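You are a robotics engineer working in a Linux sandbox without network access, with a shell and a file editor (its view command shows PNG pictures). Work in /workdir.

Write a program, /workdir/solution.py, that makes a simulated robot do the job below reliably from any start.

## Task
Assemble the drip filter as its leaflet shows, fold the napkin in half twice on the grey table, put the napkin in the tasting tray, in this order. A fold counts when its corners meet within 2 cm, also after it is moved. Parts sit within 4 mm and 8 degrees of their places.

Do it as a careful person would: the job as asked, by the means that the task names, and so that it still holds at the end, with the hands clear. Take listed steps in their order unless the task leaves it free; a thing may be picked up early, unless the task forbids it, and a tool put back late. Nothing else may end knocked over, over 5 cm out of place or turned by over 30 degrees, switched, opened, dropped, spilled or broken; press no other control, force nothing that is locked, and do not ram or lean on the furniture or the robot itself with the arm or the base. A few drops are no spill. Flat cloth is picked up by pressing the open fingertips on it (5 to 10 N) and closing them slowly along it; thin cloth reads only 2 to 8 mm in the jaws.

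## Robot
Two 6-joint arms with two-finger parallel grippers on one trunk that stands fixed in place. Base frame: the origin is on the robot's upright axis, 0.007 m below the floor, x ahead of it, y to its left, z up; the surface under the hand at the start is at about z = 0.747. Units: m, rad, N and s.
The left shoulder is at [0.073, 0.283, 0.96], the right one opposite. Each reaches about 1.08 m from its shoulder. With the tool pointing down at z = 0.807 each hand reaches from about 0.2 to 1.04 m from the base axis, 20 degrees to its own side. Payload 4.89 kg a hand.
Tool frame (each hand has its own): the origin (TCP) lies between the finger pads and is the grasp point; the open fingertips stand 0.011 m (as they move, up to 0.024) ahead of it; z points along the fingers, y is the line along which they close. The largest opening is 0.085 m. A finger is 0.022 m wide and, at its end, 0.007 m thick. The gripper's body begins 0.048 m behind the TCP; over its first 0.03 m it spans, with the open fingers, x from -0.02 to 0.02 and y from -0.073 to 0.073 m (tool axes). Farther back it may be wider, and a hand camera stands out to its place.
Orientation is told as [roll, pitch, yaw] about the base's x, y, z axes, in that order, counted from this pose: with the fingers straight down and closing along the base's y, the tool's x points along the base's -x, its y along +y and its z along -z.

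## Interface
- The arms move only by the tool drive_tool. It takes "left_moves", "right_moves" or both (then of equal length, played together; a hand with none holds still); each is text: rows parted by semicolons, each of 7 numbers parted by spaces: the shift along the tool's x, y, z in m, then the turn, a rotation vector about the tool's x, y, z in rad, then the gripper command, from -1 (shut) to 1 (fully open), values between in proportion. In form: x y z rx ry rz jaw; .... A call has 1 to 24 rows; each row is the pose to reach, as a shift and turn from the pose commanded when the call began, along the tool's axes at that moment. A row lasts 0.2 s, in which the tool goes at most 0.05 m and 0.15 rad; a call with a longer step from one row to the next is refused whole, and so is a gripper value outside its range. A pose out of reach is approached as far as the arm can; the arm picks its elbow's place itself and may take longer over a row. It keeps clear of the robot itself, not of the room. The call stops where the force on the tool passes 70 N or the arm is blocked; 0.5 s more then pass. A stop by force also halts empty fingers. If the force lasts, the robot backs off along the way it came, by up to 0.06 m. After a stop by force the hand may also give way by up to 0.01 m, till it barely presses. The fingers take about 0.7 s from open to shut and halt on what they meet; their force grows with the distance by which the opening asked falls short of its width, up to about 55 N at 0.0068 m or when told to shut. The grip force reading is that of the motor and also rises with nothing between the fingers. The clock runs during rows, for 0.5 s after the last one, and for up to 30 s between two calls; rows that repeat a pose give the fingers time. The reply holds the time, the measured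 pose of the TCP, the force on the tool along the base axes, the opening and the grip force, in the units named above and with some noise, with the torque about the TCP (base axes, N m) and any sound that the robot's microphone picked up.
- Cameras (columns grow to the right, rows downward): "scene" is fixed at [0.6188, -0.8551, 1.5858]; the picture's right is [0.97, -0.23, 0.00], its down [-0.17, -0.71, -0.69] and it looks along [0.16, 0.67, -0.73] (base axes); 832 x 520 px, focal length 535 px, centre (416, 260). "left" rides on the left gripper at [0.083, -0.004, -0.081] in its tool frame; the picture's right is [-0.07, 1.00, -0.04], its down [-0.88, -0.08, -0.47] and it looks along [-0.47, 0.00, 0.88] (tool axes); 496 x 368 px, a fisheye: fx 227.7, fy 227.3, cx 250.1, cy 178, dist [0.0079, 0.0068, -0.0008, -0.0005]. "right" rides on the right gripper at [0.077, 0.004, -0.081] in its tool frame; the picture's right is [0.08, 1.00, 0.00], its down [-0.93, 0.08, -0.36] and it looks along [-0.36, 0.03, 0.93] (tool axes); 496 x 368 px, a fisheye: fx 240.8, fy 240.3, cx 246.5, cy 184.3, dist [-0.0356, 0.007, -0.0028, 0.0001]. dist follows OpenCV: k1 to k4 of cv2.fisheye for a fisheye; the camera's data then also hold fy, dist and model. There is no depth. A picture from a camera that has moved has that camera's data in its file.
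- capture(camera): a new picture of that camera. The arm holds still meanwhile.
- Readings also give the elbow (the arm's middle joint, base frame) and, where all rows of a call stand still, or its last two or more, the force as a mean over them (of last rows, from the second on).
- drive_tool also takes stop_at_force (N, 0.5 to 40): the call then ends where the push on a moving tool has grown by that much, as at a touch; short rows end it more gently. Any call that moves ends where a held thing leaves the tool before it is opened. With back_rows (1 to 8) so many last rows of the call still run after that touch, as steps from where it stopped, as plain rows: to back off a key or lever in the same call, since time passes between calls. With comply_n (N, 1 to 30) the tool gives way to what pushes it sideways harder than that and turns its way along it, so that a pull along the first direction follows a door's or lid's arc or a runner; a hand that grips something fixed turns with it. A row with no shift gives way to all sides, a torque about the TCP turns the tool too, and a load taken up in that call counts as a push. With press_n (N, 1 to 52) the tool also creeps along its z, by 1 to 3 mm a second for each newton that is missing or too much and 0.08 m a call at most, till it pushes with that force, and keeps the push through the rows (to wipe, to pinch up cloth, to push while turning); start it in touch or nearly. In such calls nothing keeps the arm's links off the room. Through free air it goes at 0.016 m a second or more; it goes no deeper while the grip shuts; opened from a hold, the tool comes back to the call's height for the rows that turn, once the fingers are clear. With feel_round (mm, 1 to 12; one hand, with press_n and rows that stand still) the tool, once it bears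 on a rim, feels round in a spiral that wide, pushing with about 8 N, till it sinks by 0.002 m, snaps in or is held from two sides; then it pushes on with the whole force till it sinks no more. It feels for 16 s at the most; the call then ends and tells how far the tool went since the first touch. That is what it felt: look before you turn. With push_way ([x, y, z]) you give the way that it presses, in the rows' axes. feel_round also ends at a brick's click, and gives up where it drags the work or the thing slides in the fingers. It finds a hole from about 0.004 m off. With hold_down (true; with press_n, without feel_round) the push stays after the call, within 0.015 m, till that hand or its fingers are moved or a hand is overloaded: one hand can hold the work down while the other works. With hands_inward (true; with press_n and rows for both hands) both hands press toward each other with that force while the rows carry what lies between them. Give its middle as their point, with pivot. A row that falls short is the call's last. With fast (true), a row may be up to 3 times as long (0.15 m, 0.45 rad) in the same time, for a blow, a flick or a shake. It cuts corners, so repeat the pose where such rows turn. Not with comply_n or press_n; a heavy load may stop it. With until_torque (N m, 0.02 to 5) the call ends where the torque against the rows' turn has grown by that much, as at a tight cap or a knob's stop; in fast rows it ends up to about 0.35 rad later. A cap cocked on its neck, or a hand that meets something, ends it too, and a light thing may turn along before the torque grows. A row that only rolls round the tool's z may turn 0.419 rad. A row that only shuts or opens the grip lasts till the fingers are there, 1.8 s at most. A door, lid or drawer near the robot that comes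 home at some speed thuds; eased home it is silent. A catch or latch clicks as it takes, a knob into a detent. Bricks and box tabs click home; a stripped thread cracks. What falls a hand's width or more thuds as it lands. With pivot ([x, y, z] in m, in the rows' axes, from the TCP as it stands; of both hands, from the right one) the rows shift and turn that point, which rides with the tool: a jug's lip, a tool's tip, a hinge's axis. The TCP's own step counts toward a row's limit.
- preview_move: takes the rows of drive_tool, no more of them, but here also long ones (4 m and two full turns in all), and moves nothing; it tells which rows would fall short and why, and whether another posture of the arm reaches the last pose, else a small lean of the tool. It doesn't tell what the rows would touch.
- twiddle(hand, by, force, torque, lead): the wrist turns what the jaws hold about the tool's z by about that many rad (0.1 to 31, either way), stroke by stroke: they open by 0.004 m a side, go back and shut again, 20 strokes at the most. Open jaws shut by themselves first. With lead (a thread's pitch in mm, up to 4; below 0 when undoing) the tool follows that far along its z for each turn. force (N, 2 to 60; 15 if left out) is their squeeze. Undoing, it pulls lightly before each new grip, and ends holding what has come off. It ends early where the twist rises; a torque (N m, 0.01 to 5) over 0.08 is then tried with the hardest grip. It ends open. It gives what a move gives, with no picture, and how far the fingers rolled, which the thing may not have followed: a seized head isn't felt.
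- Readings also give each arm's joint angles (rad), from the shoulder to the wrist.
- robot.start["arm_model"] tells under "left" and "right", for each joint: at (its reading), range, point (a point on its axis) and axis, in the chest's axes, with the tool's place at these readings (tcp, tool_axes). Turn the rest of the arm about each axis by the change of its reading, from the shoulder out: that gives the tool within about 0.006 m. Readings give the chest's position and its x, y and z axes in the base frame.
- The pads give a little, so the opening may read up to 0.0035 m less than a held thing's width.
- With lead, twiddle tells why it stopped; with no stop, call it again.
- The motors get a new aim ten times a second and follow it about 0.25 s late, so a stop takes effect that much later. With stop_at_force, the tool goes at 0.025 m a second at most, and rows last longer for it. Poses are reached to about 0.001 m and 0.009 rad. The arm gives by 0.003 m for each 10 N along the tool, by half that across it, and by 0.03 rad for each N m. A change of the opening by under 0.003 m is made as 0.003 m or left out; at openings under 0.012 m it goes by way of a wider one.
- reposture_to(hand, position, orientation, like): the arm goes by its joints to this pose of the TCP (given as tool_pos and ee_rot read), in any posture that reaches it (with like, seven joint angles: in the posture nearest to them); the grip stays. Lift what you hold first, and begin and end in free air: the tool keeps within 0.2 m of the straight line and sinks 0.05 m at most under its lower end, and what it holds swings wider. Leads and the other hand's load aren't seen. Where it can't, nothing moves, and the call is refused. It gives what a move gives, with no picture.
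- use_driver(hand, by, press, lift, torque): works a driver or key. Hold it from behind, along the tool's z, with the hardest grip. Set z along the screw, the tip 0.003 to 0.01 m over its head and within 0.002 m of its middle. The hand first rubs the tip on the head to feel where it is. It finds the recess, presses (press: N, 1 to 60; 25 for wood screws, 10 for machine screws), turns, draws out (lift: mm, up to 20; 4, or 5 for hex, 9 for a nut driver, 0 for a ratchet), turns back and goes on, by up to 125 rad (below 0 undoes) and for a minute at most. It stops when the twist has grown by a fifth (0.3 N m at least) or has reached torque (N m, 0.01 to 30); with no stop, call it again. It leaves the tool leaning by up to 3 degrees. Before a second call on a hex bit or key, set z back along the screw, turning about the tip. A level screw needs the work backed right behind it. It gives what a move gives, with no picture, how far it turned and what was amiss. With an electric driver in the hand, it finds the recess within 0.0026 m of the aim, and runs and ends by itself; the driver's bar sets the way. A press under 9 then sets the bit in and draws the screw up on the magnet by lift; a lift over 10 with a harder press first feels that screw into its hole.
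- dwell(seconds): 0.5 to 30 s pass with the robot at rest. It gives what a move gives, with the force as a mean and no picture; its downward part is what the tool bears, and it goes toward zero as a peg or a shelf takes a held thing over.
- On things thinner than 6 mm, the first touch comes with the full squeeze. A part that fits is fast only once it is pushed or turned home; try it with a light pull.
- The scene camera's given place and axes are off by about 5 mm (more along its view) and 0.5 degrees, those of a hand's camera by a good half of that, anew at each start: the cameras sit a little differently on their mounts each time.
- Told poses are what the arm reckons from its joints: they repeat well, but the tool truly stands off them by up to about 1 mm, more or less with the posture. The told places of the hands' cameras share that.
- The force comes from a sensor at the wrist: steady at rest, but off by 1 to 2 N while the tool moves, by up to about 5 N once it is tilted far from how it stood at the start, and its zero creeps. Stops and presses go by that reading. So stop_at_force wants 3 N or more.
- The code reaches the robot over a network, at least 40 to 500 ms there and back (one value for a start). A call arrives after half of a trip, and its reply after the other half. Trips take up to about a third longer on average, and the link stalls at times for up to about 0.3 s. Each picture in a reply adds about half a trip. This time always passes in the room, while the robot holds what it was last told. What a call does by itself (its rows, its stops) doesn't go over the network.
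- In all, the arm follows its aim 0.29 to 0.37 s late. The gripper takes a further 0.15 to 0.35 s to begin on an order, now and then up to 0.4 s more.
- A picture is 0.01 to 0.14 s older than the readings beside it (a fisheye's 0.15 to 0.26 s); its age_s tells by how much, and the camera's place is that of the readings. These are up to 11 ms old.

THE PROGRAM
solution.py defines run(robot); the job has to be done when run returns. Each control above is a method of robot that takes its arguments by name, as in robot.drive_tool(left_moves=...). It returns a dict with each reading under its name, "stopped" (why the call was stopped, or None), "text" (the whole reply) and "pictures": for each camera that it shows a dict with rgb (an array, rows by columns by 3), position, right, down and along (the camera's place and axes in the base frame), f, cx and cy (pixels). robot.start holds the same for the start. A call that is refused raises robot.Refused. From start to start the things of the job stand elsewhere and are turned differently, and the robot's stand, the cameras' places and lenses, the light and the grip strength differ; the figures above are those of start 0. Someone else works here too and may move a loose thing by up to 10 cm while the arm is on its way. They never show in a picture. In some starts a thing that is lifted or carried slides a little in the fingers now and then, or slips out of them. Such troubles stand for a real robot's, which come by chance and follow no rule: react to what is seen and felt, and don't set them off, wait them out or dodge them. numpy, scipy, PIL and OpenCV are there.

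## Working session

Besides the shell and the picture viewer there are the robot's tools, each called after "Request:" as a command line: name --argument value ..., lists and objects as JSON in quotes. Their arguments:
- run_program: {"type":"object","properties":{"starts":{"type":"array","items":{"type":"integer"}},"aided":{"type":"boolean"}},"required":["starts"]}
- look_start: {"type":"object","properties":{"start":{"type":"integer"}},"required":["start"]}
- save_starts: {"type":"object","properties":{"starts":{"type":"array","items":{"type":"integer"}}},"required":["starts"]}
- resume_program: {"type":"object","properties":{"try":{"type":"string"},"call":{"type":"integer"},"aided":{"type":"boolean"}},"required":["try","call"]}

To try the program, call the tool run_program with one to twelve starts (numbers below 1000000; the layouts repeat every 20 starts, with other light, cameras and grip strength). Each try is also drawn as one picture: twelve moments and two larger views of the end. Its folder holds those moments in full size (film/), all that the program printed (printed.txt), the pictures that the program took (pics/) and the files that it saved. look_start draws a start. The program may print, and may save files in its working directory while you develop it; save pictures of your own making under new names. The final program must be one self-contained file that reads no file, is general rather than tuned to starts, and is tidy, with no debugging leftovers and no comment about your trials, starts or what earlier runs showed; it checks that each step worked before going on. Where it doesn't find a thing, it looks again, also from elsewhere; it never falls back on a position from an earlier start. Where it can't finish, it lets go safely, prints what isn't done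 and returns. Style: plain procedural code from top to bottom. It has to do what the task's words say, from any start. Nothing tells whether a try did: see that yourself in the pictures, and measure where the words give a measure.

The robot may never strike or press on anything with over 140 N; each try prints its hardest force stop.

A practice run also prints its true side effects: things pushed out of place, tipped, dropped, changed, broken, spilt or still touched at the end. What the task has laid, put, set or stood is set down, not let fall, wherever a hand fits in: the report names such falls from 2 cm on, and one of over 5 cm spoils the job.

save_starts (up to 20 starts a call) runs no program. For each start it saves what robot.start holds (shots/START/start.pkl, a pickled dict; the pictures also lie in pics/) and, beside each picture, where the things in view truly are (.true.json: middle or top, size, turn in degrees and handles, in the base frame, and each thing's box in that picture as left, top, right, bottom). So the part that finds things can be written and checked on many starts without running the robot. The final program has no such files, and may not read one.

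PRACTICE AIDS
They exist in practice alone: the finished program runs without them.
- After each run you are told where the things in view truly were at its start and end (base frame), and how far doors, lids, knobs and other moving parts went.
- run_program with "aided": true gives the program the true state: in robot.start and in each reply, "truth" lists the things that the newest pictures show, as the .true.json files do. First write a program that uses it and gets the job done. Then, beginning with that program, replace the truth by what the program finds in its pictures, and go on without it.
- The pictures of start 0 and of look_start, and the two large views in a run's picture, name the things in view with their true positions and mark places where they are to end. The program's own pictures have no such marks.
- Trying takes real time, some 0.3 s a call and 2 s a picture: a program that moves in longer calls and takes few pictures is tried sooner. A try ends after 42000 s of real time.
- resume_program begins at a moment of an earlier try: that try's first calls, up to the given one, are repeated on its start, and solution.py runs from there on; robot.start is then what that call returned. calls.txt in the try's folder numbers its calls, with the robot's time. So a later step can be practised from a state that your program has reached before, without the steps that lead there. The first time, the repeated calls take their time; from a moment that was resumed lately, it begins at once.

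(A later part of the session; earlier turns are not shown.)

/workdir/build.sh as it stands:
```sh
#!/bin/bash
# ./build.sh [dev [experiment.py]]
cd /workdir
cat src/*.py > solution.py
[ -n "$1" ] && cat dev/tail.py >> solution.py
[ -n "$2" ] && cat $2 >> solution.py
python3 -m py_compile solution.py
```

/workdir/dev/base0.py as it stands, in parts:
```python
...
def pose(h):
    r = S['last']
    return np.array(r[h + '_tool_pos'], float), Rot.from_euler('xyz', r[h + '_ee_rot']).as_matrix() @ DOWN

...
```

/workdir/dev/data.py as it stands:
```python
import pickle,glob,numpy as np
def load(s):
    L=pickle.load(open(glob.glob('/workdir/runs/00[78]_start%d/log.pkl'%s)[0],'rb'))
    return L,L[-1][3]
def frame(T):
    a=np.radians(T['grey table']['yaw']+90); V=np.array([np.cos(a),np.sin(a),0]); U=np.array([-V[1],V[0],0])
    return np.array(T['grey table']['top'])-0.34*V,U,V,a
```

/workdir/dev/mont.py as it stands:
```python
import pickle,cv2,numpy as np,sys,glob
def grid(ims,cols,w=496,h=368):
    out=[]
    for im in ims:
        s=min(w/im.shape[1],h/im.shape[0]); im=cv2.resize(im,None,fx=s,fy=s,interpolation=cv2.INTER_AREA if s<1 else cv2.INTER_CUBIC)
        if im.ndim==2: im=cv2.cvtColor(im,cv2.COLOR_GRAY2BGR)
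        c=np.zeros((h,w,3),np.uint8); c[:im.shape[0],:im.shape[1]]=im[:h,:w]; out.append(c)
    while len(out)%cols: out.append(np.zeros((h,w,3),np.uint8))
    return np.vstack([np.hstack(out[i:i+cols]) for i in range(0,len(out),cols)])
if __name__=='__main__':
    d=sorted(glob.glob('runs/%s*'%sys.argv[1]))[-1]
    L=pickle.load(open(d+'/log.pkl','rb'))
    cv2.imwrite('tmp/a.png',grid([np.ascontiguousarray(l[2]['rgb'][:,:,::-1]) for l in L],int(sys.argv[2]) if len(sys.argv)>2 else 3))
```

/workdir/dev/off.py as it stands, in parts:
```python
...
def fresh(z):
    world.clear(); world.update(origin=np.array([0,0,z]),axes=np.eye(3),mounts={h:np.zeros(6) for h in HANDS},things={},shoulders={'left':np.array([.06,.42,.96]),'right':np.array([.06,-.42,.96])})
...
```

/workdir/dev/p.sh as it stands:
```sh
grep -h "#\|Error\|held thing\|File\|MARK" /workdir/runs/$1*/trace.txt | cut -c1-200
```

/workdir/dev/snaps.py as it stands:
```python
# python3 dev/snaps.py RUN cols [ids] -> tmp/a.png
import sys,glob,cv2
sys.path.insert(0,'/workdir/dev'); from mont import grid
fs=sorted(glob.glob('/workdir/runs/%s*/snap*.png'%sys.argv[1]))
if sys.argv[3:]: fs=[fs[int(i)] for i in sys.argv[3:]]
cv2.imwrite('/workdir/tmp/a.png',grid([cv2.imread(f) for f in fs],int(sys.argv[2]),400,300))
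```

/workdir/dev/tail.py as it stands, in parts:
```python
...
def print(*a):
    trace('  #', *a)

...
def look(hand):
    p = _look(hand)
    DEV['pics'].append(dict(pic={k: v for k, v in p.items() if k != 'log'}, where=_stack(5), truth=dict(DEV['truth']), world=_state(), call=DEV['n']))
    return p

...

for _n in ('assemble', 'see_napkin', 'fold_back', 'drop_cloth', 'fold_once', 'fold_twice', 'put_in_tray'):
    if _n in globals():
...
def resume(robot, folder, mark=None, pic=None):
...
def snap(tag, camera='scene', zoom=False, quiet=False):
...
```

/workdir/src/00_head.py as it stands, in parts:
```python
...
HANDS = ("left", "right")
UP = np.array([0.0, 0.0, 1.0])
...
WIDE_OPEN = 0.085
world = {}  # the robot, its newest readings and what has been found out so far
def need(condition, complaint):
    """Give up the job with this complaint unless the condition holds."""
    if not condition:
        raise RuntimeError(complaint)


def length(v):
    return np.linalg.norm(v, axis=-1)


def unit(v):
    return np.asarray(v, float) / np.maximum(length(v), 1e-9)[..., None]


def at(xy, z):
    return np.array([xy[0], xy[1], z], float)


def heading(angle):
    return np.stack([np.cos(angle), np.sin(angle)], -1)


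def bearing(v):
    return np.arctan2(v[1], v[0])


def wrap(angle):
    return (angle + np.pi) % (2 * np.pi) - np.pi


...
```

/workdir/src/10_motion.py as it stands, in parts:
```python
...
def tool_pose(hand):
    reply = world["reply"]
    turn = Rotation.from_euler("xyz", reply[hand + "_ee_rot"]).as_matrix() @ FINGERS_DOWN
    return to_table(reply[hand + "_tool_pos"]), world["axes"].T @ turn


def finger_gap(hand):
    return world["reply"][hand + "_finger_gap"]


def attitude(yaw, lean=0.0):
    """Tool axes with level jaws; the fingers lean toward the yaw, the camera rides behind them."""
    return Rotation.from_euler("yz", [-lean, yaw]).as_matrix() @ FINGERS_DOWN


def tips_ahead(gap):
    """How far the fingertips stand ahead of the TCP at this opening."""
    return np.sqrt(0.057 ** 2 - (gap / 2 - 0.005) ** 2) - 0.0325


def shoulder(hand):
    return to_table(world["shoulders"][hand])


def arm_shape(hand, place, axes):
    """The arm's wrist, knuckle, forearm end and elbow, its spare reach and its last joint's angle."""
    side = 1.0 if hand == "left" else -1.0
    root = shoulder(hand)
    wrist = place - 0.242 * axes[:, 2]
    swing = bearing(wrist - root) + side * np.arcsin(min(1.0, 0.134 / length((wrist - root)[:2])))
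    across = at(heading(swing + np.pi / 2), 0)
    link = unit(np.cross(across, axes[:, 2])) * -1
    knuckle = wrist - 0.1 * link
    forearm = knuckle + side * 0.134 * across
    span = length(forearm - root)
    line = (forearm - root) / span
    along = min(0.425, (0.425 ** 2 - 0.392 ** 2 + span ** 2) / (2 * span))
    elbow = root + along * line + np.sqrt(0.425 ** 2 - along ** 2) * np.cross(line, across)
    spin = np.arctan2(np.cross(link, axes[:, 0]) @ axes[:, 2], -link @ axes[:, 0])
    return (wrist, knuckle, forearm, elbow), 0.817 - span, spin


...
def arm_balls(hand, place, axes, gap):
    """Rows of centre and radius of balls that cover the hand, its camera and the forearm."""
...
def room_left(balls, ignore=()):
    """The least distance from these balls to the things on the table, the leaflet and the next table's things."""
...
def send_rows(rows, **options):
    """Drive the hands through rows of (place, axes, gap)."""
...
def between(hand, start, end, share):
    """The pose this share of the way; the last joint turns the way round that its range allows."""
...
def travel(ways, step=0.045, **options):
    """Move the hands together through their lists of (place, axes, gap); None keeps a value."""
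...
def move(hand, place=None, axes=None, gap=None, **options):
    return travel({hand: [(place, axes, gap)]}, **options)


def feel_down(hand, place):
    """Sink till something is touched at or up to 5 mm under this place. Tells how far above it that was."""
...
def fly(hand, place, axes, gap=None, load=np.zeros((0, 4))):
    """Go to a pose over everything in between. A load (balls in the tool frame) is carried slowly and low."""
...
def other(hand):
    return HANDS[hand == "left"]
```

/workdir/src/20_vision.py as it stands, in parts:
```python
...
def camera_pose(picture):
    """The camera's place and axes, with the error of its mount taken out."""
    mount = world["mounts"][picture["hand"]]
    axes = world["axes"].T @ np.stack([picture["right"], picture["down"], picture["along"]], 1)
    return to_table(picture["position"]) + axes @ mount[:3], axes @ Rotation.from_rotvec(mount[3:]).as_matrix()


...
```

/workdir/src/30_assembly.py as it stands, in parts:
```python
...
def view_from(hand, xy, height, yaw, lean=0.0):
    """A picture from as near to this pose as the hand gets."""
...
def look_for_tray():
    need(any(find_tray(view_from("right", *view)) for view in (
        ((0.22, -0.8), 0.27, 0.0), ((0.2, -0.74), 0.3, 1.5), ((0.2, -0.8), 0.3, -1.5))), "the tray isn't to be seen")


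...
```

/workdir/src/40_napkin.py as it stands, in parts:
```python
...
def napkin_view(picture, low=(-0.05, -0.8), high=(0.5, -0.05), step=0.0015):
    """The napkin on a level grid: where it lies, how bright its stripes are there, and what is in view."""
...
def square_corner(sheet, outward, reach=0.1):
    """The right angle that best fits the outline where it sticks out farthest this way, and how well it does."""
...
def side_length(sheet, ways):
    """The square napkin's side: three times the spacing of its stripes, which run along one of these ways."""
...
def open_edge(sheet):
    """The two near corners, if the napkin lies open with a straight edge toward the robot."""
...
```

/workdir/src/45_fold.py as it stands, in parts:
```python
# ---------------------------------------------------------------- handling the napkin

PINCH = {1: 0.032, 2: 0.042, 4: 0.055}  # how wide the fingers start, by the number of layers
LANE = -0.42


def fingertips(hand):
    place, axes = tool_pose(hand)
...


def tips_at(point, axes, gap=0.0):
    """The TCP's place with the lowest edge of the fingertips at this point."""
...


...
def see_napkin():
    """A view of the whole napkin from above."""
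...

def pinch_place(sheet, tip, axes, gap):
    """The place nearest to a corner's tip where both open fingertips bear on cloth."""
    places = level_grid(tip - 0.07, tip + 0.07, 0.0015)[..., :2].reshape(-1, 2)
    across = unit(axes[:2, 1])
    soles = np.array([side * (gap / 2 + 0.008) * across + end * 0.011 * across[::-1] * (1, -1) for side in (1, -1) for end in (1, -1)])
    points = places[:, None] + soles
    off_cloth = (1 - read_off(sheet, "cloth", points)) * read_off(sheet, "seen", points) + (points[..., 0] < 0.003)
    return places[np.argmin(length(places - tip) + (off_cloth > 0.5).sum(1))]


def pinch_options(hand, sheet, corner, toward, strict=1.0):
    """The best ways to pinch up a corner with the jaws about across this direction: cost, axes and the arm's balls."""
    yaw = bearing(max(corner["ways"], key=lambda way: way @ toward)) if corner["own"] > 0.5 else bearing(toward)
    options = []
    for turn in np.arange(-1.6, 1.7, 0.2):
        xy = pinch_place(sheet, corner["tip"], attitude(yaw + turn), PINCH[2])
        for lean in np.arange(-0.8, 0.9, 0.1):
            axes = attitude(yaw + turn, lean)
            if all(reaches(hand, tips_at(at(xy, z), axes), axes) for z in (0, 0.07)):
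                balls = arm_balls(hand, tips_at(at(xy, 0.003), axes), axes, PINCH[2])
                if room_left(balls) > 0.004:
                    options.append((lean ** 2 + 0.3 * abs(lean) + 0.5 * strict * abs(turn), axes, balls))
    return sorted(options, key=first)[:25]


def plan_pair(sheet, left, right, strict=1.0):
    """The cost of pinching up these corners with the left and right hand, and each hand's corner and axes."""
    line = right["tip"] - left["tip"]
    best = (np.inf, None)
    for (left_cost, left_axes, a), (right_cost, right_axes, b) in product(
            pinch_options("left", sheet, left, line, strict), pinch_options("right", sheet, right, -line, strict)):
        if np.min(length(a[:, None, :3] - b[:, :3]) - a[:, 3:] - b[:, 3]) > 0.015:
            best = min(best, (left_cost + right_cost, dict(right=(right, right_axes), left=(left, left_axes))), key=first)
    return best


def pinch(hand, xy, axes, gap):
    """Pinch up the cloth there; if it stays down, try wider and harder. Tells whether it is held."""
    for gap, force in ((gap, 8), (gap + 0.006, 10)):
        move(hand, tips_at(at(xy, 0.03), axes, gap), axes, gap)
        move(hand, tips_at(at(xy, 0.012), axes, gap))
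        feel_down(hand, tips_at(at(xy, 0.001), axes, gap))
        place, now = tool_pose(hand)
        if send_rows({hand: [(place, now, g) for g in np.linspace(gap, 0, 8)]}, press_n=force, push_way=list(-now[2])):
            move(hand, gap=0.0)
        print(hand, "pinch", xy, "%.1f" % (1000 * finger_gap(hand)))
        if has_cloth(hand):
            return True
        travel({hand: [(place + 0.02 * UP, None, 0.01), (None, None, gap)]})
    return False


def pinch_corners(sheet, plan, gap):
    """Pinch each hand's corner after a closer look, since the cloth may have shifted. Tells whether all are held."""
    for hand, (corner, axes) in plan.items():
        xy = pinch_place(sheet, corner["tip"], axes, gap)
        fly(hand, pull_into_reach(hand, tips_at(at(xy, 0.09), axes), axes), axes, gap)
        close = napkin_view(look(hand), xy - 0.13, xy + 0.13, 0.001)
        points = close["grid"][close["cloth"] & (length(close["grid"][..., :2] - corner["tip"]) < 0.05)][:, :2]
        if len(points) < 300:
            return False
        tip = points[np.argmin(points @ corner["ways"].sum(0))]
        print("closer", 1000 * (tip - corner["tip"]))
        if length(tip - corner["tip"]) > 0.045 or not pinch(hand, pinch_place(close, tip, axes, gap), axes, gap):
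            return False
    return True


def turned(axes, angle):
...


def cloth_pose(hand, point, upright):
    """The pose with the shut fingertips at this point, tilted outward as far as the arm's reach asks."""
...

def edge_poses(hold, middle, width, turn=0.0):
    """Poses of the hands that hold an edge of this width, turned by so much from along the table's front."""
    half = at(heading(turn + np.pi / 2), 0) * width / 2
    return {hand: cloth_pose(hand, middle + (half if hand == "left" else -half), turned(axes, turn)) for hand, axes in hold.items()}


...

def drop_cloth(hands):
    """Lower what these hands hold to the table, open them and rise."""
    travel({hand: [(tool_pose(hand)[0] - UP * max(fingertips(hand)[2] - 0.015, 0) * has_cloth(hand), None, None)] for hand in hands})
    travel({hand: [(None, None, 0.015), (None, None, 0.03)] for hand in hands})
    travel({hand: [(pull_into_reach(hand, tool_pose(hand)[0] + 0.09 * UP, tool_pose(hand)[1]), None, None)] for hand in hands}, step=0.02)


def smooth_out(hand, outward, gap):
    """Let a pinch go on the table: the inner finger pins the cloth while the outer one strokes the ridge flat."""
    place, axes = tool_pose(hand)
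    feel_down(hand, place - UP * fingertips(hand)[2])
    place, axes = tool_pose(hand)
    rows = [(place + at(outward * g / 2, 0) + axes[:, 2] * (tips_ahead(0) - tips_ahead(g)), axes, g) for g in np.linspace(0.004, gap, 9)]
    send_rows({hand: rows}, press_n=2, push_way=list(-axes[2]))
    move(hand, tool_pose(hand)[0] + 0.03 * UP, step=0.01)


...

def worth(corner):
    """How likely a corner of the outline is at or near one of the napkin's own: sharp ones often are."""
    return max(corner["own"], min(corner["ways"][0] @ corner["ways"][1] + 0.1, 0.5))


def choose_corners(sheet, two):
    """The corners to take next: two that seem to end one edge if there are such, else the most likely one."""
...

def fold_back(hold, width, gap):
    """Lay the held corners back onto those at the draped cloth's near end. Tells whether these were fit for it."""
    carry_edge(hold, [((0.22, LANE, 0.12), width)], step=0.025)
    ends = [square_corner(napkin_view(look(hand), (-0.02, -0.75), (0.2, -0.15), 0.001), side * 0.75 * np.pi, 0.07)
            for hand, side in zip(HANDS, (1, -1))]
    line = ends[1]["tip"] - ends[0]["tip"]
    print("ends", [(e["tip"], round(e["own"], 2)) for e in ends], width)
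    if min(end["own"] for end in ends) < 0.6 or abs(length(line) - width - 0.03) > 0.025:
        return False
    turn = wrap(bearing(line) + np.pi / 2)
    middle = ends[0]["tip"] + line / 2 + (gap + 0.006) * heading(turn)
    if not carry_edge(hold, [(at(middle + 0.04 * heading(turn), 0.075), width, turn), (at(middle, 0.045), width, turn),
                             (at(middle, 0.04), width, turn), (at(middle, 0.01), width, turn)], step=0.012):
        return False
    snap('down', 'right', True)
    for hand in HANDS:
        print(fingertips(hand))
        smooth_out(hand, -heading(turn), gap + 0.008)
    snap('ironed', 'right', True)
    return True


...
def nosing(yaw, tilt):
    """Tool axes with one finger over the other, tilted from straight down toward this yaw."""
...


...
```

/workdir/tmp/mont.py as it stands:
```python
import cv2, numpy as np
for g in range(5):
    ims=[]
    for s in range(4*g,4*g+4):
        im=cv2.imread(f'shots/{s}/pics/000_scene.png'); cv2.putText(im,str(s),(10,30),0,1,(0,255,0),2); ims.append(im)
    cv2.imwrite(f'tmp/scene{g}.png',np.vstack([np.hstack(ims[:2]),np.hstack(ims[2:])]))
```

```bash
cd /workdir; grep -A3 "# \[\[" runs/030*/trace.txt | cut -c1-60; bash dev/p.sh 030; python3 dev/snaps.py 030 4
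```

```text
  # [[ 0.0288 -0.2613]
 [ 0.0356 -0.5908]
 [ 0.1977 -0.5902]
 [ 0.189  -0.2546]]
--
  # [[-0.0184 -0.3099]
 [-0.0268 -0.47  ]
 [ 0.2917 -0.5018]
 [ 0.3109 -0.3371]]
  # [[ 0.0288 -0.2613]
  # turned 372 [[287, -501, 10], [-32, -467, -13], [-26, -467, -27], [286, -505, 0]] 0.5 top 12
  # view 376 [[287, -501, 10], [-32, -467, -13], [-25, -468, -28], [286, -504, 0]] 0.5 top 13
  # [[-0.0184 -0.3099]
MARK grip 376 [[287, -501, 10], [-32, -467, -13], [-25, -468, -28], [286, -504, 0]]
  # before 379 [[287, -501, 10], [-34, -460, 1], [-36, -457, -5], [286, -504, 0]] 0.5 top 24
  # shut 381 [[287, -500, 9], [-38, -461, 5], [-37, -455, -8], [286, -504, 0]] 0.49 top 21
  # 0.002 [1.8, -4.0, 3.1]
  # high 383 [[-104, -483, 52], [-56, -462, 374], [-76, -451, 369], [-116, -478, 53]] 0.07 top 374
  # draped 386 [[21, -499, 2], [295, -463, 96], [266, -455, 88], [22, -495, 13]] 0.43 top 96
  # back 388 [[21, -499, 2], [205, -461, 165], [190, -452, 155], [22, -495, 13]] 0.33 top 165
  # back 389 [[21, -499, 2], [205, -461, 165], [189, -452, 155], [22, -495, 13]] 0.33 top 165
  # [ 0.018  -0.4983] [0.9948 0.1021] 1.0
  # [ 0.0298 -0.4317] 0.01858631589421757
  # down 393 [[21, -500, 2], [6, -491, 22], [5, -487, 8], [21, -495, 12]] 0.25 top 35
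  # open 395 [[21, -500, 2], [6, -492, 13], [6, -486, 4], [20, -496, 7]] 0.25 top 34
  # off 397 [[21, -501, 0], [7, -502, 4], [6, -500, 0], [20, -497, 2]] 0.26 top 22
  # end 400 [[21, -501, 0], [7, -502, 4], [6, -500, 0], [20, -497, 2]] 0.26 top 22
MARK end 400 [[21, -501, 0], [7, -502, 4], [6, -500, 0], [20, -497, 2]]
```

View /workdir/tmp/a.png

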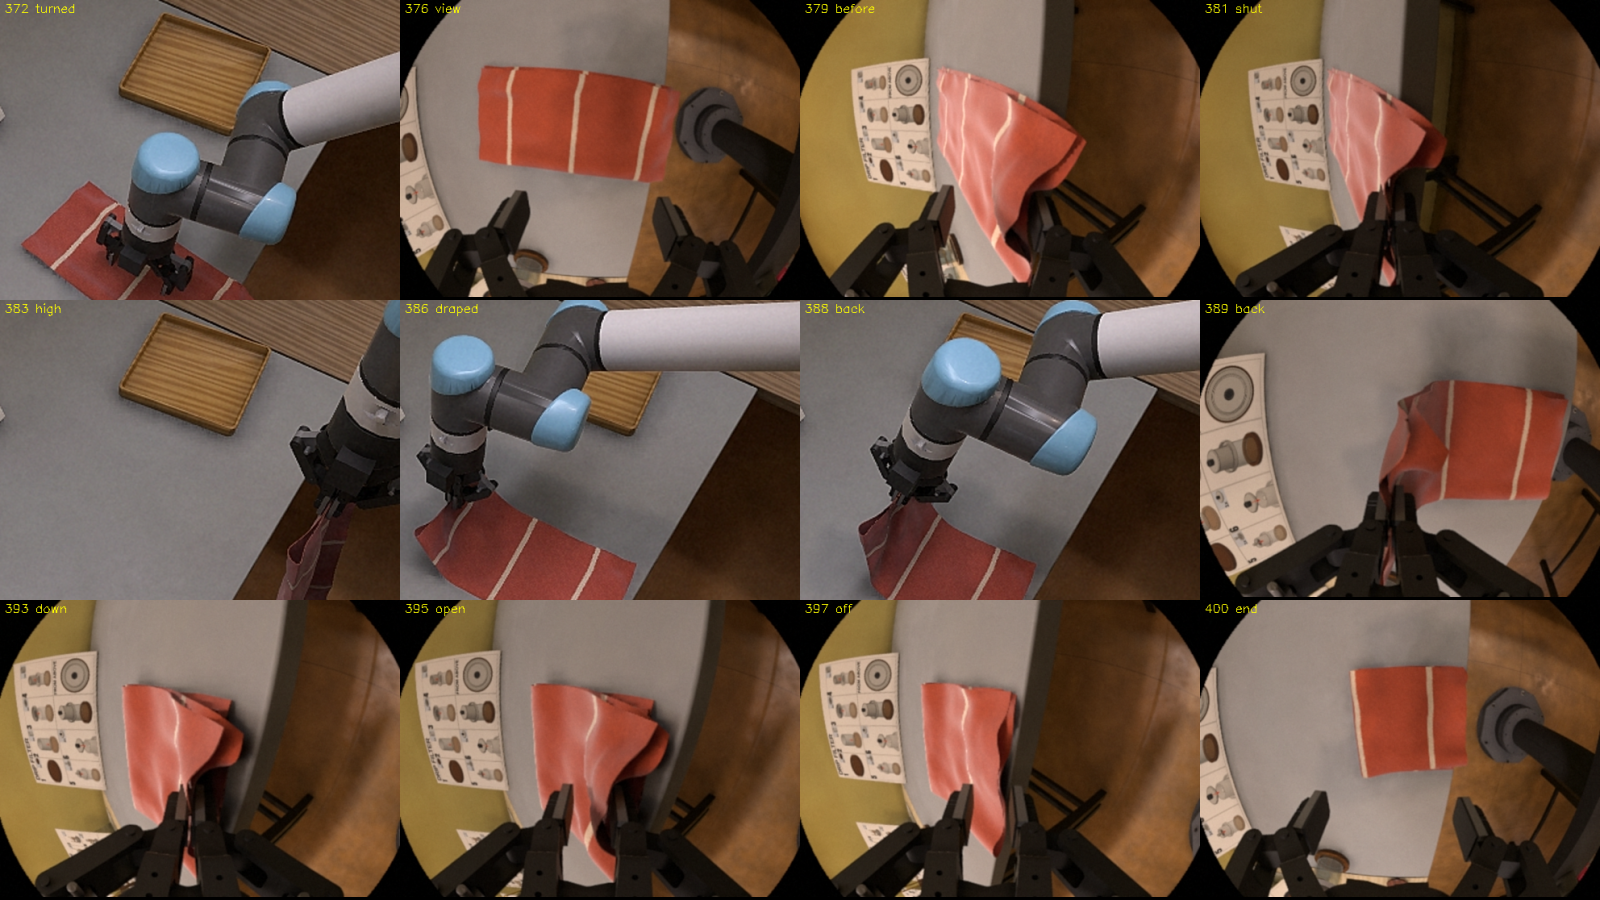

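```bash
cd /workdir; cat > tmp/t9.py <<'E'
exec(open('/workdir/dev/off.py').read())
import json
def q4(h,place,axes):
    (wrist,knuckle,forearm,elbow),spare,spin=arm_shape(h,place,axes)
    root=shoulder(h); out=unit(at((forearm-root)[:2],0))
    f=forearm-elbow
    a=np.arctan2(f@out,f[2])%(2*np.pi)
    pitch=np.arctan2(axes[:,2]@out,-axes[2,2])
    return a+pitch, length((forearm-root)[:2])
def layout(k):
    t=json.load(open(glob.glob('shots/%d/pics/*scene*.true.json'%k)[0])); t=t['things'] if isinstance(t,dict) else t
    g=[x for x in t if x['name']=='grey table'][0]
    fresh(g['top'][2]); world['axes']=Rotation.from_euler('z',np.radians(g['yaw']+90)).as_matrix()
    world['origin']=np.array(g['top'])-world['axes']@(0.35,-0.472,0)
    return {x['name']:x for x in t}
if __name__=='__main__':
  for k in range(20):
    layout(k); s='%2d L%s R%s'%(k,np.round(shoulder('left')[:2],2),np.round(shoulder('right')[:2],2))
    for y,yaw,tilt,x in ((-.42,0,1.1,-.055),(-.5,0,1.0,-.006),(-.5,0,.8,-.05),(-.5,-.25,1.0,-.05),(-.52,-.35,1.05,-.05)):
        axes = nosing(yaw, tilt); place = np.array([x, y, -0.035]) - 0.016 * axes[:, 2]+0.035*axes[:,1]*np.sign(axes[2,1])
        s+='  %.2f/%.2f'%q4('right',place,axes)
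    print(s)
E
python3 tmp/t9.py; cp tmp/t9.py dev/lay.py
```

```text
 0 L[-0.43  0.12] R[-0.6 -0.7]  4.23/0.36  4.11/0.37  3.88/0.35  4.07/0.35  4.11/0.35
 1 L[-0.6   0.16] R[-0.47 -0.67]  4.59/0.24  4.54/0.23  4.31/0.21  4.47/0.22  4.50/0.22
 2 L[-0.51  0.17] R[-0.63 -0.66]  4.24/0.36  4.08/0.38  3.85/0.36  4.08/0.36  4.12/0.36
 3 L[-0.54  0.18] R[-0.57 -0.66]  4.38/0.31  4.25/0.32  4.01/0.30  4.23/0.31  4.27/0.31
 4 L[-0.62  0.14] R[-0.48 -0.69]  4.48/0.27  4.42/0.26  4.19/0.24  4.34/0.25  4.37/0.25
 5 L[-0.44  0.03] R[-0.59 -0.79]  4.03/0.42  3.98/0.41  3.74/0.39  3.86/0.40  3.88/0.40
 6 L[-0.43  0.06] R[-0.58 -0.76]  4.13/0.39  4.06/0.38  3.82/0.36  3.96/0.38  3.98/0.38
 7 L[-0.58  0.06] R[-0.44 -0.77]  4.28/0.30  4.34/0.27  4.09/0.25  4.12/0.27  4.12/0.27
 8 L[-0.54  0.13] R[-0.49 -0.71]  4.41/0.29  4.37/0.28  4.14/0.26  4.27/0.27  4.29/0.27
 9 L[-0.64  0.11] R[-0.45 -0.71]  4.47/0.26  4.48/0.24  4.24/0.22  4.34/0.24  4.36/0.24
10 L[-0.52  0.09] R[-0.49 -0.75]  4.27/0.32  4.26/0.30  4.01/0.28  4.11/0.30  4.13/0.30
11 L[-0.44  0.17] R[-0.6  -0.66]  4.33/0.34  4.18/0.35  3.94/0.33  4.17/0.33  4.21/0.33
12 L[-0.49  0.06] R[-0.58 -0.78]  4.09/0.40  4.04/0.39  3.80/0.37  3.92/0.38  3.94/0.38
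13 L[-0.49  0.12] R[-0.6  -0.71]  4.22/0.37  4.11/0.37  3.88/0.35  4.06/0.36  4.09/0.36
14 L[-0.65  0.12] R[-0.43 -0.7 ]  4.55/0.24  4.57/0.21  4.34/0.19  4.43/0.22  4.45/0.22
15 L[-0.58  0.21] R[-0.5  -0.63]  4.65/0.23  4.51/0.24  4.29/0.21  4.52/0.22  4.56/0.22
16 L[-0.63  0.13] R[-0.43 -0.69]  4.58/0.23  4.60/0.21  4.38/0.19  4.47/0.21  4.49/0.21
17 L[-0.55  0.08] R[-0.47 -0.76]  4.27/0.32  4.28/0.29  4.03/0.27  4.11/0.29  4.12/0.29
18 L[-0.57  0.15] R[-0.52 -0.68]  4.44/0.29  4.35/0.28  4.11/0.26  4.29/0.27  4.32/0.27
19 L[-0.51  0.1 ] R[-0.57 -0.74]  4.22/0.37  4.14/0.36  3.91/0.34  4.06/0.35  4.09/0.35
```

```bash
cd /workdir && cp src/45_fold.py dev/old_fold.py && python3 - <<'E'
s=open('src/45_fold.py').read()
head=s[:s.index('def edge_poses')]
head=head.replace('''PINCH = {1: 0.032, 2: 0.042, 4: 0.055}  # how wide the fingers start, by the number of layers
LANE = -0.42
''','''PINCH = 0.034  # how wide the fingers start when they pinch up cloth
LANE = -0.41  # the y along which the napkin is laid out
''').replace('PINCH[2]','PINCH').replace('handling the napkin','opening the napkin out')
head=head.replace(', strict=1.0','').replace(', strict)',')').replace('0.5 * strict * abs','0.5 * abs')
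head=head.replace('def pinch_place(sheet, tip, axes, gap):','def pinch_place(sheet, tip, axes):').replace('side * (gap / 2 + 0.008) * across','side * (PINCH / 2 + 0.008) * across')
head=head.replace('attitude(yaw + turn), PINCH)','attitude(yaw + turn))')
head=head.replace('def pinch(hand, xy, axes, gap):','def pinch(hand, xy, axes):').replace('((gap, 8), (gap + 0.006, 10))','((PINCH, 8), (PINCH + 0.006, 10))')
head=head.replace('def pinch_corners(sheet, plan, gap):','def pinch_corners(sheet, plan):').replace('corner["tip"], axes, gap)','corner["tip"], axes)').replace('axes), axes), axes, gap)','axes), axes), axes, PINCH)').replace('pinch_place(close, tip, axes, gap), axes, gap)','pinch_place(close, tip, axes), axes)')
choose=s[s.index('def worth'):s.index('def fold_back')]
drop=s[s.index('def drop_cloth'):s.index('def smooth_out')]
mid='''def edge_poses(hold, middle, turn=0.0):
    """The hands' poses with the held edge's middle there and turned by so much from along the table's front.

    The hold tells, for each hand, how far to the left of that middle it grips and its axes.
    """
    return {hand: cloth_pose(hand, middle + turned((0, aside, 0), turn), turned(axes, turn)) for hand, (aside, axes) in hold.items()}


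def carry_edge(hold, stages, **options):
    """Take the held edge through stages of (middle, turn). Tells whether all hands still hold it."""
    poses = [edge_poses(hold, *stage) for stage in stages]
    if all(map(has_cloth, hold)):
        travel({hand: [pose[hand] for pose in poses] for hand in hold}, **options)
    return all(map(has_cloth, hold))


'''+drop+'''def lift_corners(plan):
    """Lift the pinched corners over the table's front and draw them taut. Tells the hold."""
    tips = np.array([fingertips(hand) for hand in HANDS if hand in plan])
    middle, width = tips.mean(0), length(tips[0] - tips[-1])
    turn = wrap(bearing(tips[-1] - tips[0]) + np.pi / 2) if width else 0.0
    upright = {}
    for hand, (_, axes) in plan.items():
        inward = -SIDE[hand] * np.pi / 2
        twist = np.clip(wrap(bearing(axes[:, 1]) - turn - np.pi / 2 - inward), -1.2, 1.2)
        upright[hand] = attitude(inward, 0.3 * (0 < width < 0.22)) @ turned(np.eye(3), -twist)

    def hold(apart):
        return {hand: (SIDE[hand] * apart / 2, axes) for hand, axes in upright.items()}

    goal = np.array([0.03, LANE, 0.33])
    carry_edge(hold(width), [(at(middle, 0.06), turn)] + [
        (at(middle, 0.2) * (1 - share) + share * goal, turn * (1 - share)) for share in np.linspace(0, 1, 4)], step=0.035)
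    if width and carry_edge(hold(width - 0.012), [(goal,)]):
        carry_edge(hold(0.4), [(goal,)], stop_at_force=3, step=0.012)
        print("stretch %.3f -> %.3f" % (width, length(fingertips("left") - fingertips("right"))))
        width = length(fingertips("left") - fingertips("right")) - 0.015
    return hold(width), width


def drape(hold, hanging):
    """Draw the hanging cloth over the table's front edge, which smooths it, till its lower end lies on the top."""
    far = next((x for x in np.arange(min(hanging, 0.36), 0.15, -0.01) if all(
        pose[1][:, 2] @ hold[hand][1][:, 2] > 0.85 and room_left(arm_balls(hand, *pose[:2], 0.03)) > 0.01
        for z in (0.03, 0.15) for hand, pose in edge_poses(hold, (x, LANE, z)).items())), 0.15)
    end = (far, LANE, min(0.035 + (hanging - far) / 0.45, 0.25))
    print("drape", end)
    carry_edge(hold, [((x, LANE, z),) for x, z in ((-0.05, 0.33), (-0.05, 0.12), (0.04, 0.05))])
    return carry_edge(hold, [((far - 0.04, LANE, 0.035),), (end,)], step=0.028)


'''+choose+'''def open_napkin():
    """Lift the napkin by its corners and lay it out again, till a whole edge lies toward the robot. Tells that edge's ends."""
    for _ in range(10):
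        sheet = see_napkin()
        edge = open_edge(sheet)
        if edge and length(edge[0]["tip"] - edge[1]["tip"]) > side_length(sheet, edge[0]["ways"]) - 0.02:
            return np.array([corner["tip"] for corner in edge])
        plan = edge and plan_pair(sheet, *edge)[1] or choose_corners(sheet, True)
        print("area %.3f" % (sheet["cloth"].sum() * sheet["step"] ** 2), [(h, c["tip"], round(c["own"], 2)) for h, (c, _) in plan.items()])
        if pinch_corners(sheet, plan):
            hold, width = lift_corners(plan)
            drape(hold, np.hypot(0.31, max(0.28 - width, 0)))
        drop_cloth([hand for hand in plan if world["jaws"][hand] < 0.05])
    need(False, "the napkin won't lie open")


'''
mid=mid.replace('plan = edge and plan_pair(sheet, *edge)[1] or choose_corners(sheet, True)','plan = choose_corners(sheet, not edge)')
open('src/45_open.py','w').write(head+mid)
import os; os.remove('src/45_fold.py')
open('src/47_fold.py','w').write('''# ---------------------------------------------------------------- folding the napkin

# An edge is slid out over the table's front and gripped by its faces, one finger above the other.
OVERHANG = 0.036
GRIP_LINE = -0.008  # the fingertips' x in that grip
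INSET = 0.065  # how far from a corner the edge is gripped for a fold
GRIP_TILT = 1.1
EDGE_AXES = Rotation.from_euler("yzy", [-GRIP_TILT, -0.22, GRIP_TILT]).as_matrix() @ attitude(np.pi / 2)


def nosing(hand, tilt, turn=0.0):
    """The axes of a hand that holds an edge by its faces, with the cloth tilted from hanging toward the table's back."""
    return Rotation.from_euler("yz", [-tilt, turn]).as_matrix() @ EDGE_AXES * (-SIDE[hand], -SIDE[hand], 1)


def lower_finger_at(point, axes, gap):
    """The pose in which the lower finger's pad ends at this point."""
    return point - axes[:, 2] * tips_ahead(gap) + axes[:, 1] * np.sign(axes[2, 1]) * gap / 2, axes, gap


def slide_out(edge, behind):
    """Slide the napkin, pressed lightly this far behind an edge, till that edge hangs over the table's front."""
    turn = wrap(bearing(edge[1] - edge[0]) + np.pi / 2)
    crosswise = np.pi / 2 * (turn < -0.8)
    axes = attitude(turn + crosswise)
    place = tips_at(at(edge.mean(0) + behind * heading(turn), 0.002), axes, WIDE_OPEN)
    fly("right", place + 0.02 * UP, axes, WIDE_OPEN)
    feel_down("right", place)
    start = (*tool_pose("right"), WIDE_OPEN)
    end = (at((behind - OVERHANG, LANE), start[0][2]), attitude(crosswise - 0.06 * turn), WIDE_OPEN)
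    send_rows({"right": [between("right", start, end, share) for share in np.linspace(0, 1, 24)]}, press_n=3)
    move("right", tool_pose("right")[0] + 0.05 * UP)


def hanging_edge():
    """The ends of the edge that droops over the table's front, as if it stood out level."""
    picture = view_from("right", (-0.03, LANE), 0.13, 0.0)
    snap("hang", "right")
    sheet, eye = napkin_view(picture, (-0.08, LANE - 0.25), (0.06, LANE + 0.25), 0.001), camera_pose(picture)[0]
    ends = np.array([at(square_corner(sheet, side * 0.75 * np.pi, 0.06)["tip"], 0) for side in (1, -1)])
    slope = unit((-0.7, 0, 1))
    ends = eye + (ends - eye) * (eye @ slope / ((eye - ends) @ slope))[:, None]
    print("hanging", np.round(ends[:, :2] / (slope[2], 1) * 1000).tolist())
    return ends[:, :2] / (slope[2], 1)


def grip_edge(lines):
    """Come up under the hanging edge with each hand at its y, and shut the fingers on it."""
    def poses(stages):
        return {hand: [lower_finger_at((x, y, z), nosing(hand, GRIP_TILT), gap) for x, z, gap in stages] for hand, y in lines.items()}

    travel(poses([(-0.05, 0.07, 0.07), (-0.05, -0.038, 0.07)]))
    travel(poses([(-0.005, -0.038, 0.07), (GRIP_LINE, 0.002, 0.05)]), step=0.012)
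    send_rows(poses([(GRIP_LINE, 0.003, gap) for gap in np.linspace(0.045, 0, 10)]))
    for hand in lines: snap("shut %.4f" % finger_gap(hand), hand)
    travel({hand: [cloth_pose(hand, np.array([x, y, z]), nosing(hand, tilt)) for x, z, tilt in ((0.01, 0.05, 1.0), (0.06, 0.19, 0.45))]
            for hand, y in lines.items()}, step=0.028)
    return all(map(has_cloth, lines))


def fold_over(hands, edge, side):
    """Lift the napkin by its hanging edge, lay its other end on the table and this edge onto that end."""
    lines = {hand: edge[HANDS.index(hand), 1] - SIDE[hand] * INSET for hand in hands}
    hold = {hand: (y - LANE - SIDE[hand] * 0.002, nosing(hand, 0)) for hand, y in lines.items()}
    if grip_edge(lines) and carry_edge(hold, [((0.04, LANE, 0.33),)]) and drape(hold, side - 0.015):
        snap("draped")
        carry_edge(hold, [((0.22, LANE, 0.13),)], step=0.025)
        targets = {}
        for hand, y in lines.items():
            end = square_corner(napkin_view(look(hand), (-0.02, -0.75), (0.2, -0.15), 0.001), SIDE[hand] * 0.75 * np.pi, 0.08)
            across, deep = end["ways"][::SIDE[hand]]
            gripped = GRIP_LINE - np.interp(y, edge[::-1, 1], edge[::-1, 0])
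            targets[hand] = (end["tip"] + (INSET + 0.001) * across + gripped * deep, deep)
            print(hand, "end", end["tip"], deep, end["own"], gripped)
        travel({hand: [cloth_pose(hand, at(xy + short * deep, z), nosing(hand, tilt, bearing(deep)))
                       for short, z, tilt in ((0.09, 0.1, 0.5), (0.02, 0.05, 0.9), (0, 0.02, 0.9), (0, 0.008, 0.9))]
                for hand, (xy, deep) in targets.items()}, step=0.012)
        for hand in lines: snap("down", hand)
        travel({hand: [lower_finger_at(fingertips(hand) + at(-back * deep, back / 10), tool_pose(hand)[1], gap)
                       for back, gap in ((0, 0.008), (0, 0.016), (0, 0.025), (0.05, 0.025))]
                for hand, (_, deep) in targets.items()}, step=0.01)
    drop_cloth(hands)


def four_corners(sheet):
    """The folded napkin's corners: near left, near right, far right and far left."""
    corners = np.array([square_corner(sheet, angle * np.pi)["tip"] for angle in (0.75, -0.75, -0.25, 0.25)])
    print("sides", length(corners - np.roll(corners, -1, 0)))
    return corners


def fold_napkin():
    edge = open_napkin()
    side = length(edge[1] - edge[0])
    slide_out(edge, 0.07)
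    fold_over(HANDS, hanging_edge(), side)
    corners = four_corners(see_napkin())
    slide_out(corners[[3, 0]], side / 2)
    fold_over(("right",), hanging_edge(), side)
    return four_corners(see_napkin())


def put_in_tray(corners):
    hand = "right"
    look_for_tray()
    middle, yaw, size = world["tray"]
    print(world["tray"])
    slide_out(corners[:2], 0.065)
    edge = hanging_edge()
    grip_edge({hand: edge[:, 1].mean()})
    home = GRIP_LINE - edge[:, 0].mean() - length(corners[2] - corners[1]) / 2
    travel({hand: [cloth_pose(hand, at(middle + ahead * heading(yaw), z), nosing(hand, tilt, yaw)) for ahead, z, tilt in (
        (size / 2 + 0.02, 0.2, 0.5), (size / 2 + 0.02, 0.15, 0.5), (0.03, 0.07, 0.75), (home + 0.005, 0.04, 0.75), (home, 0.016, 0.75))]}, step=0.02)
    snap("lay")
    place, axes = tool_pose(hand)
    move(hand, place + 0.008 * UP, gap=0.022)
    move(hand, place + 0.01 * UP - 0.07 * axes[:, 2], step=0.01)
    view_from("right", (0.22, -0.8), 0.27, 0.0)
    snap("end", "right")


''')
h=open('src/00_head.py').read()
h=h.replace('UP = np','SIDE = dict(left=1, right=-1)\nUP = np',1)
open('src/00_head.py','w').write(h)
m=open('src/10_motion.py').read()
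m=m.replace('''    side = 1.0 if hand == "left" else -1.0
    root = shoulder(hand)
''','''    side, root = SIDE[hand], shoulder(hand)
''')
open('src/10_motion.py','w').write(m)
t=open('dev/tail.py').read()
t=t.replace("('assemble', 'see_napkin', 'fold_back', 'drop_cloth', 'fold_once', 'fold_twice', 'put_in_tray')","('assemble', 'see_napkin', 'slide_out', 'fold_over', 'fold_napkin', 'put_in_tray')")
open('dev/tail.py','w').write(t)
E
cat > dev/e8.py <<'E'

def experiment(robot):
    resume(robot, '022_start21', mark='fold_back0')
    world['origin'] = world['origin'] - 0.003 * world['axes'][:, 0]
    drop_cloth(HANDS)
    put_in_tray(fold_napkin())
E
./build.sh dev dev/e8.py
```

```text
(no output)
```

Request:
resume_program --try "022_start21" --call 339 --aided true

```text
start 21: the program ran to its end; ended at 832 s after 20 calls; force stops 0; side effects: none; picture: runs/031_start21/film.png
truly, at the start (base frame, m): coaster middle [0.883, -0.217, 0.745], turned 8.0 degrees; tasting glass middle [0.803, 0.074, 0.78], turned 91.0 degrees; filter plate middle [0.649, -0.033, 0.747], turned 79.0 degrees; filter cup middle [0.793, -0.008, 0.765], turned 93.0 degrees; filter press middle [1.009, -0.011, 0.759], turned 173.0 degrees; filter lid middle [0.739, -0.179, 0.753], turned 1.0 degrees; napkin middle [0.768, -0.386, 0.752], its own corners [[0.743, -0.342, 0.738], [0.806, -0.292, 0.746], [0.874, -0.362, 0.738], [0.673, -0.476, 0.738]], 33% lying open; grey table top [0.897, -0.352, 0.738], turned -99.0 degrees; tasting tray top [0.75, -0.667, 0.742], turned -92.0 degrees; tasting tray middle [0.75, -0.667, 0.751], turned -92.0 degrees; tower lid middle [0.715, 0.188, 0.752], turned -91.0 degrees
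truly, at the end (base frame, m): coaster middle [0.867, 0.071, 0.745], turned -10.0 degrees; tasting glass middle [0.868, 0.071, 0.786], turned 103.0 degrees; filter plate middle [0.868, 0.071, 0.831], turned 95.0 degrees; filter cup middle [0.868, 0.07, 0.857], turned 69.0 degrees; filter lid middle [0.868, 0.069, 0.892], turned 20.0 degrees; napkin middle [0.677, -0.261, 0.738], its own corners [[0.729, -0.434, 0.743], [0.785, -0.12, 0.741], [0.576, -0.073, 0.712], [0.531, -0.394, 0.699]], 76% lying open; grey table top [0.897, -0.352, 0.738], turned -99.0 degrees; tasting tray top [0.75, -0.667, 0.742], turned -92.0 degrees; tasting tray middle [0.75, -0.667, 0.751], turned -92.0 degrees
Refused: row 1 steps farther than a row can; nothing moved
```

```bash
cd /workdir; bash dev/p.sh 031; python3 dev/snaps.py 031 4
```

```text
MARK fold_napkin0 343 [[288, -654, 6], [280, -332, 3], [47, -331, 0], [50, -657, 0]]
MARK see_napkin0 343 [[288, -654, 6], [280, -332, 3], [47, -331, 0], [50, -657, 0]]
  # edge 0.333 side 0.327 True 1.0 1.0
MARK slide_out0 348 [[288, -654, 6], [280, -332, 3], [47, -331, 0], [50, -657, 0]]
  # hang 355 [[197, -580, 5], [204, -261, 3], [-10, -247, -26], [-5, -571, -39]] 0.76 top 23
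  # hanging [[-29.0, -227.0], [-29.0, -671.0]]
MARK fold_over0 355 [[197, -580, 5], [204, -261, 3], [-10, -247, -26], [-5, -571, -39]]
  File "solution.py", line 1392, in run
  File "solution.py", line 1438, in experiment
  File "solution.py", line 1381, in wrapped
  File "solution.py", line 1283, in fold_napkin
  File "solution.py", line 1381, in wrapped
  File "solution.py", line 1252, in fold_over
  File "solution.py", line 1241, in grip_edge
  File "solution.py", line 152, in send_rows
  File "solution.py", line 1356, in call
MARK end 358 [[197, -580, 5], [204, -261, 3], [-10, -247, -26], [-5, -571, -39]]
```

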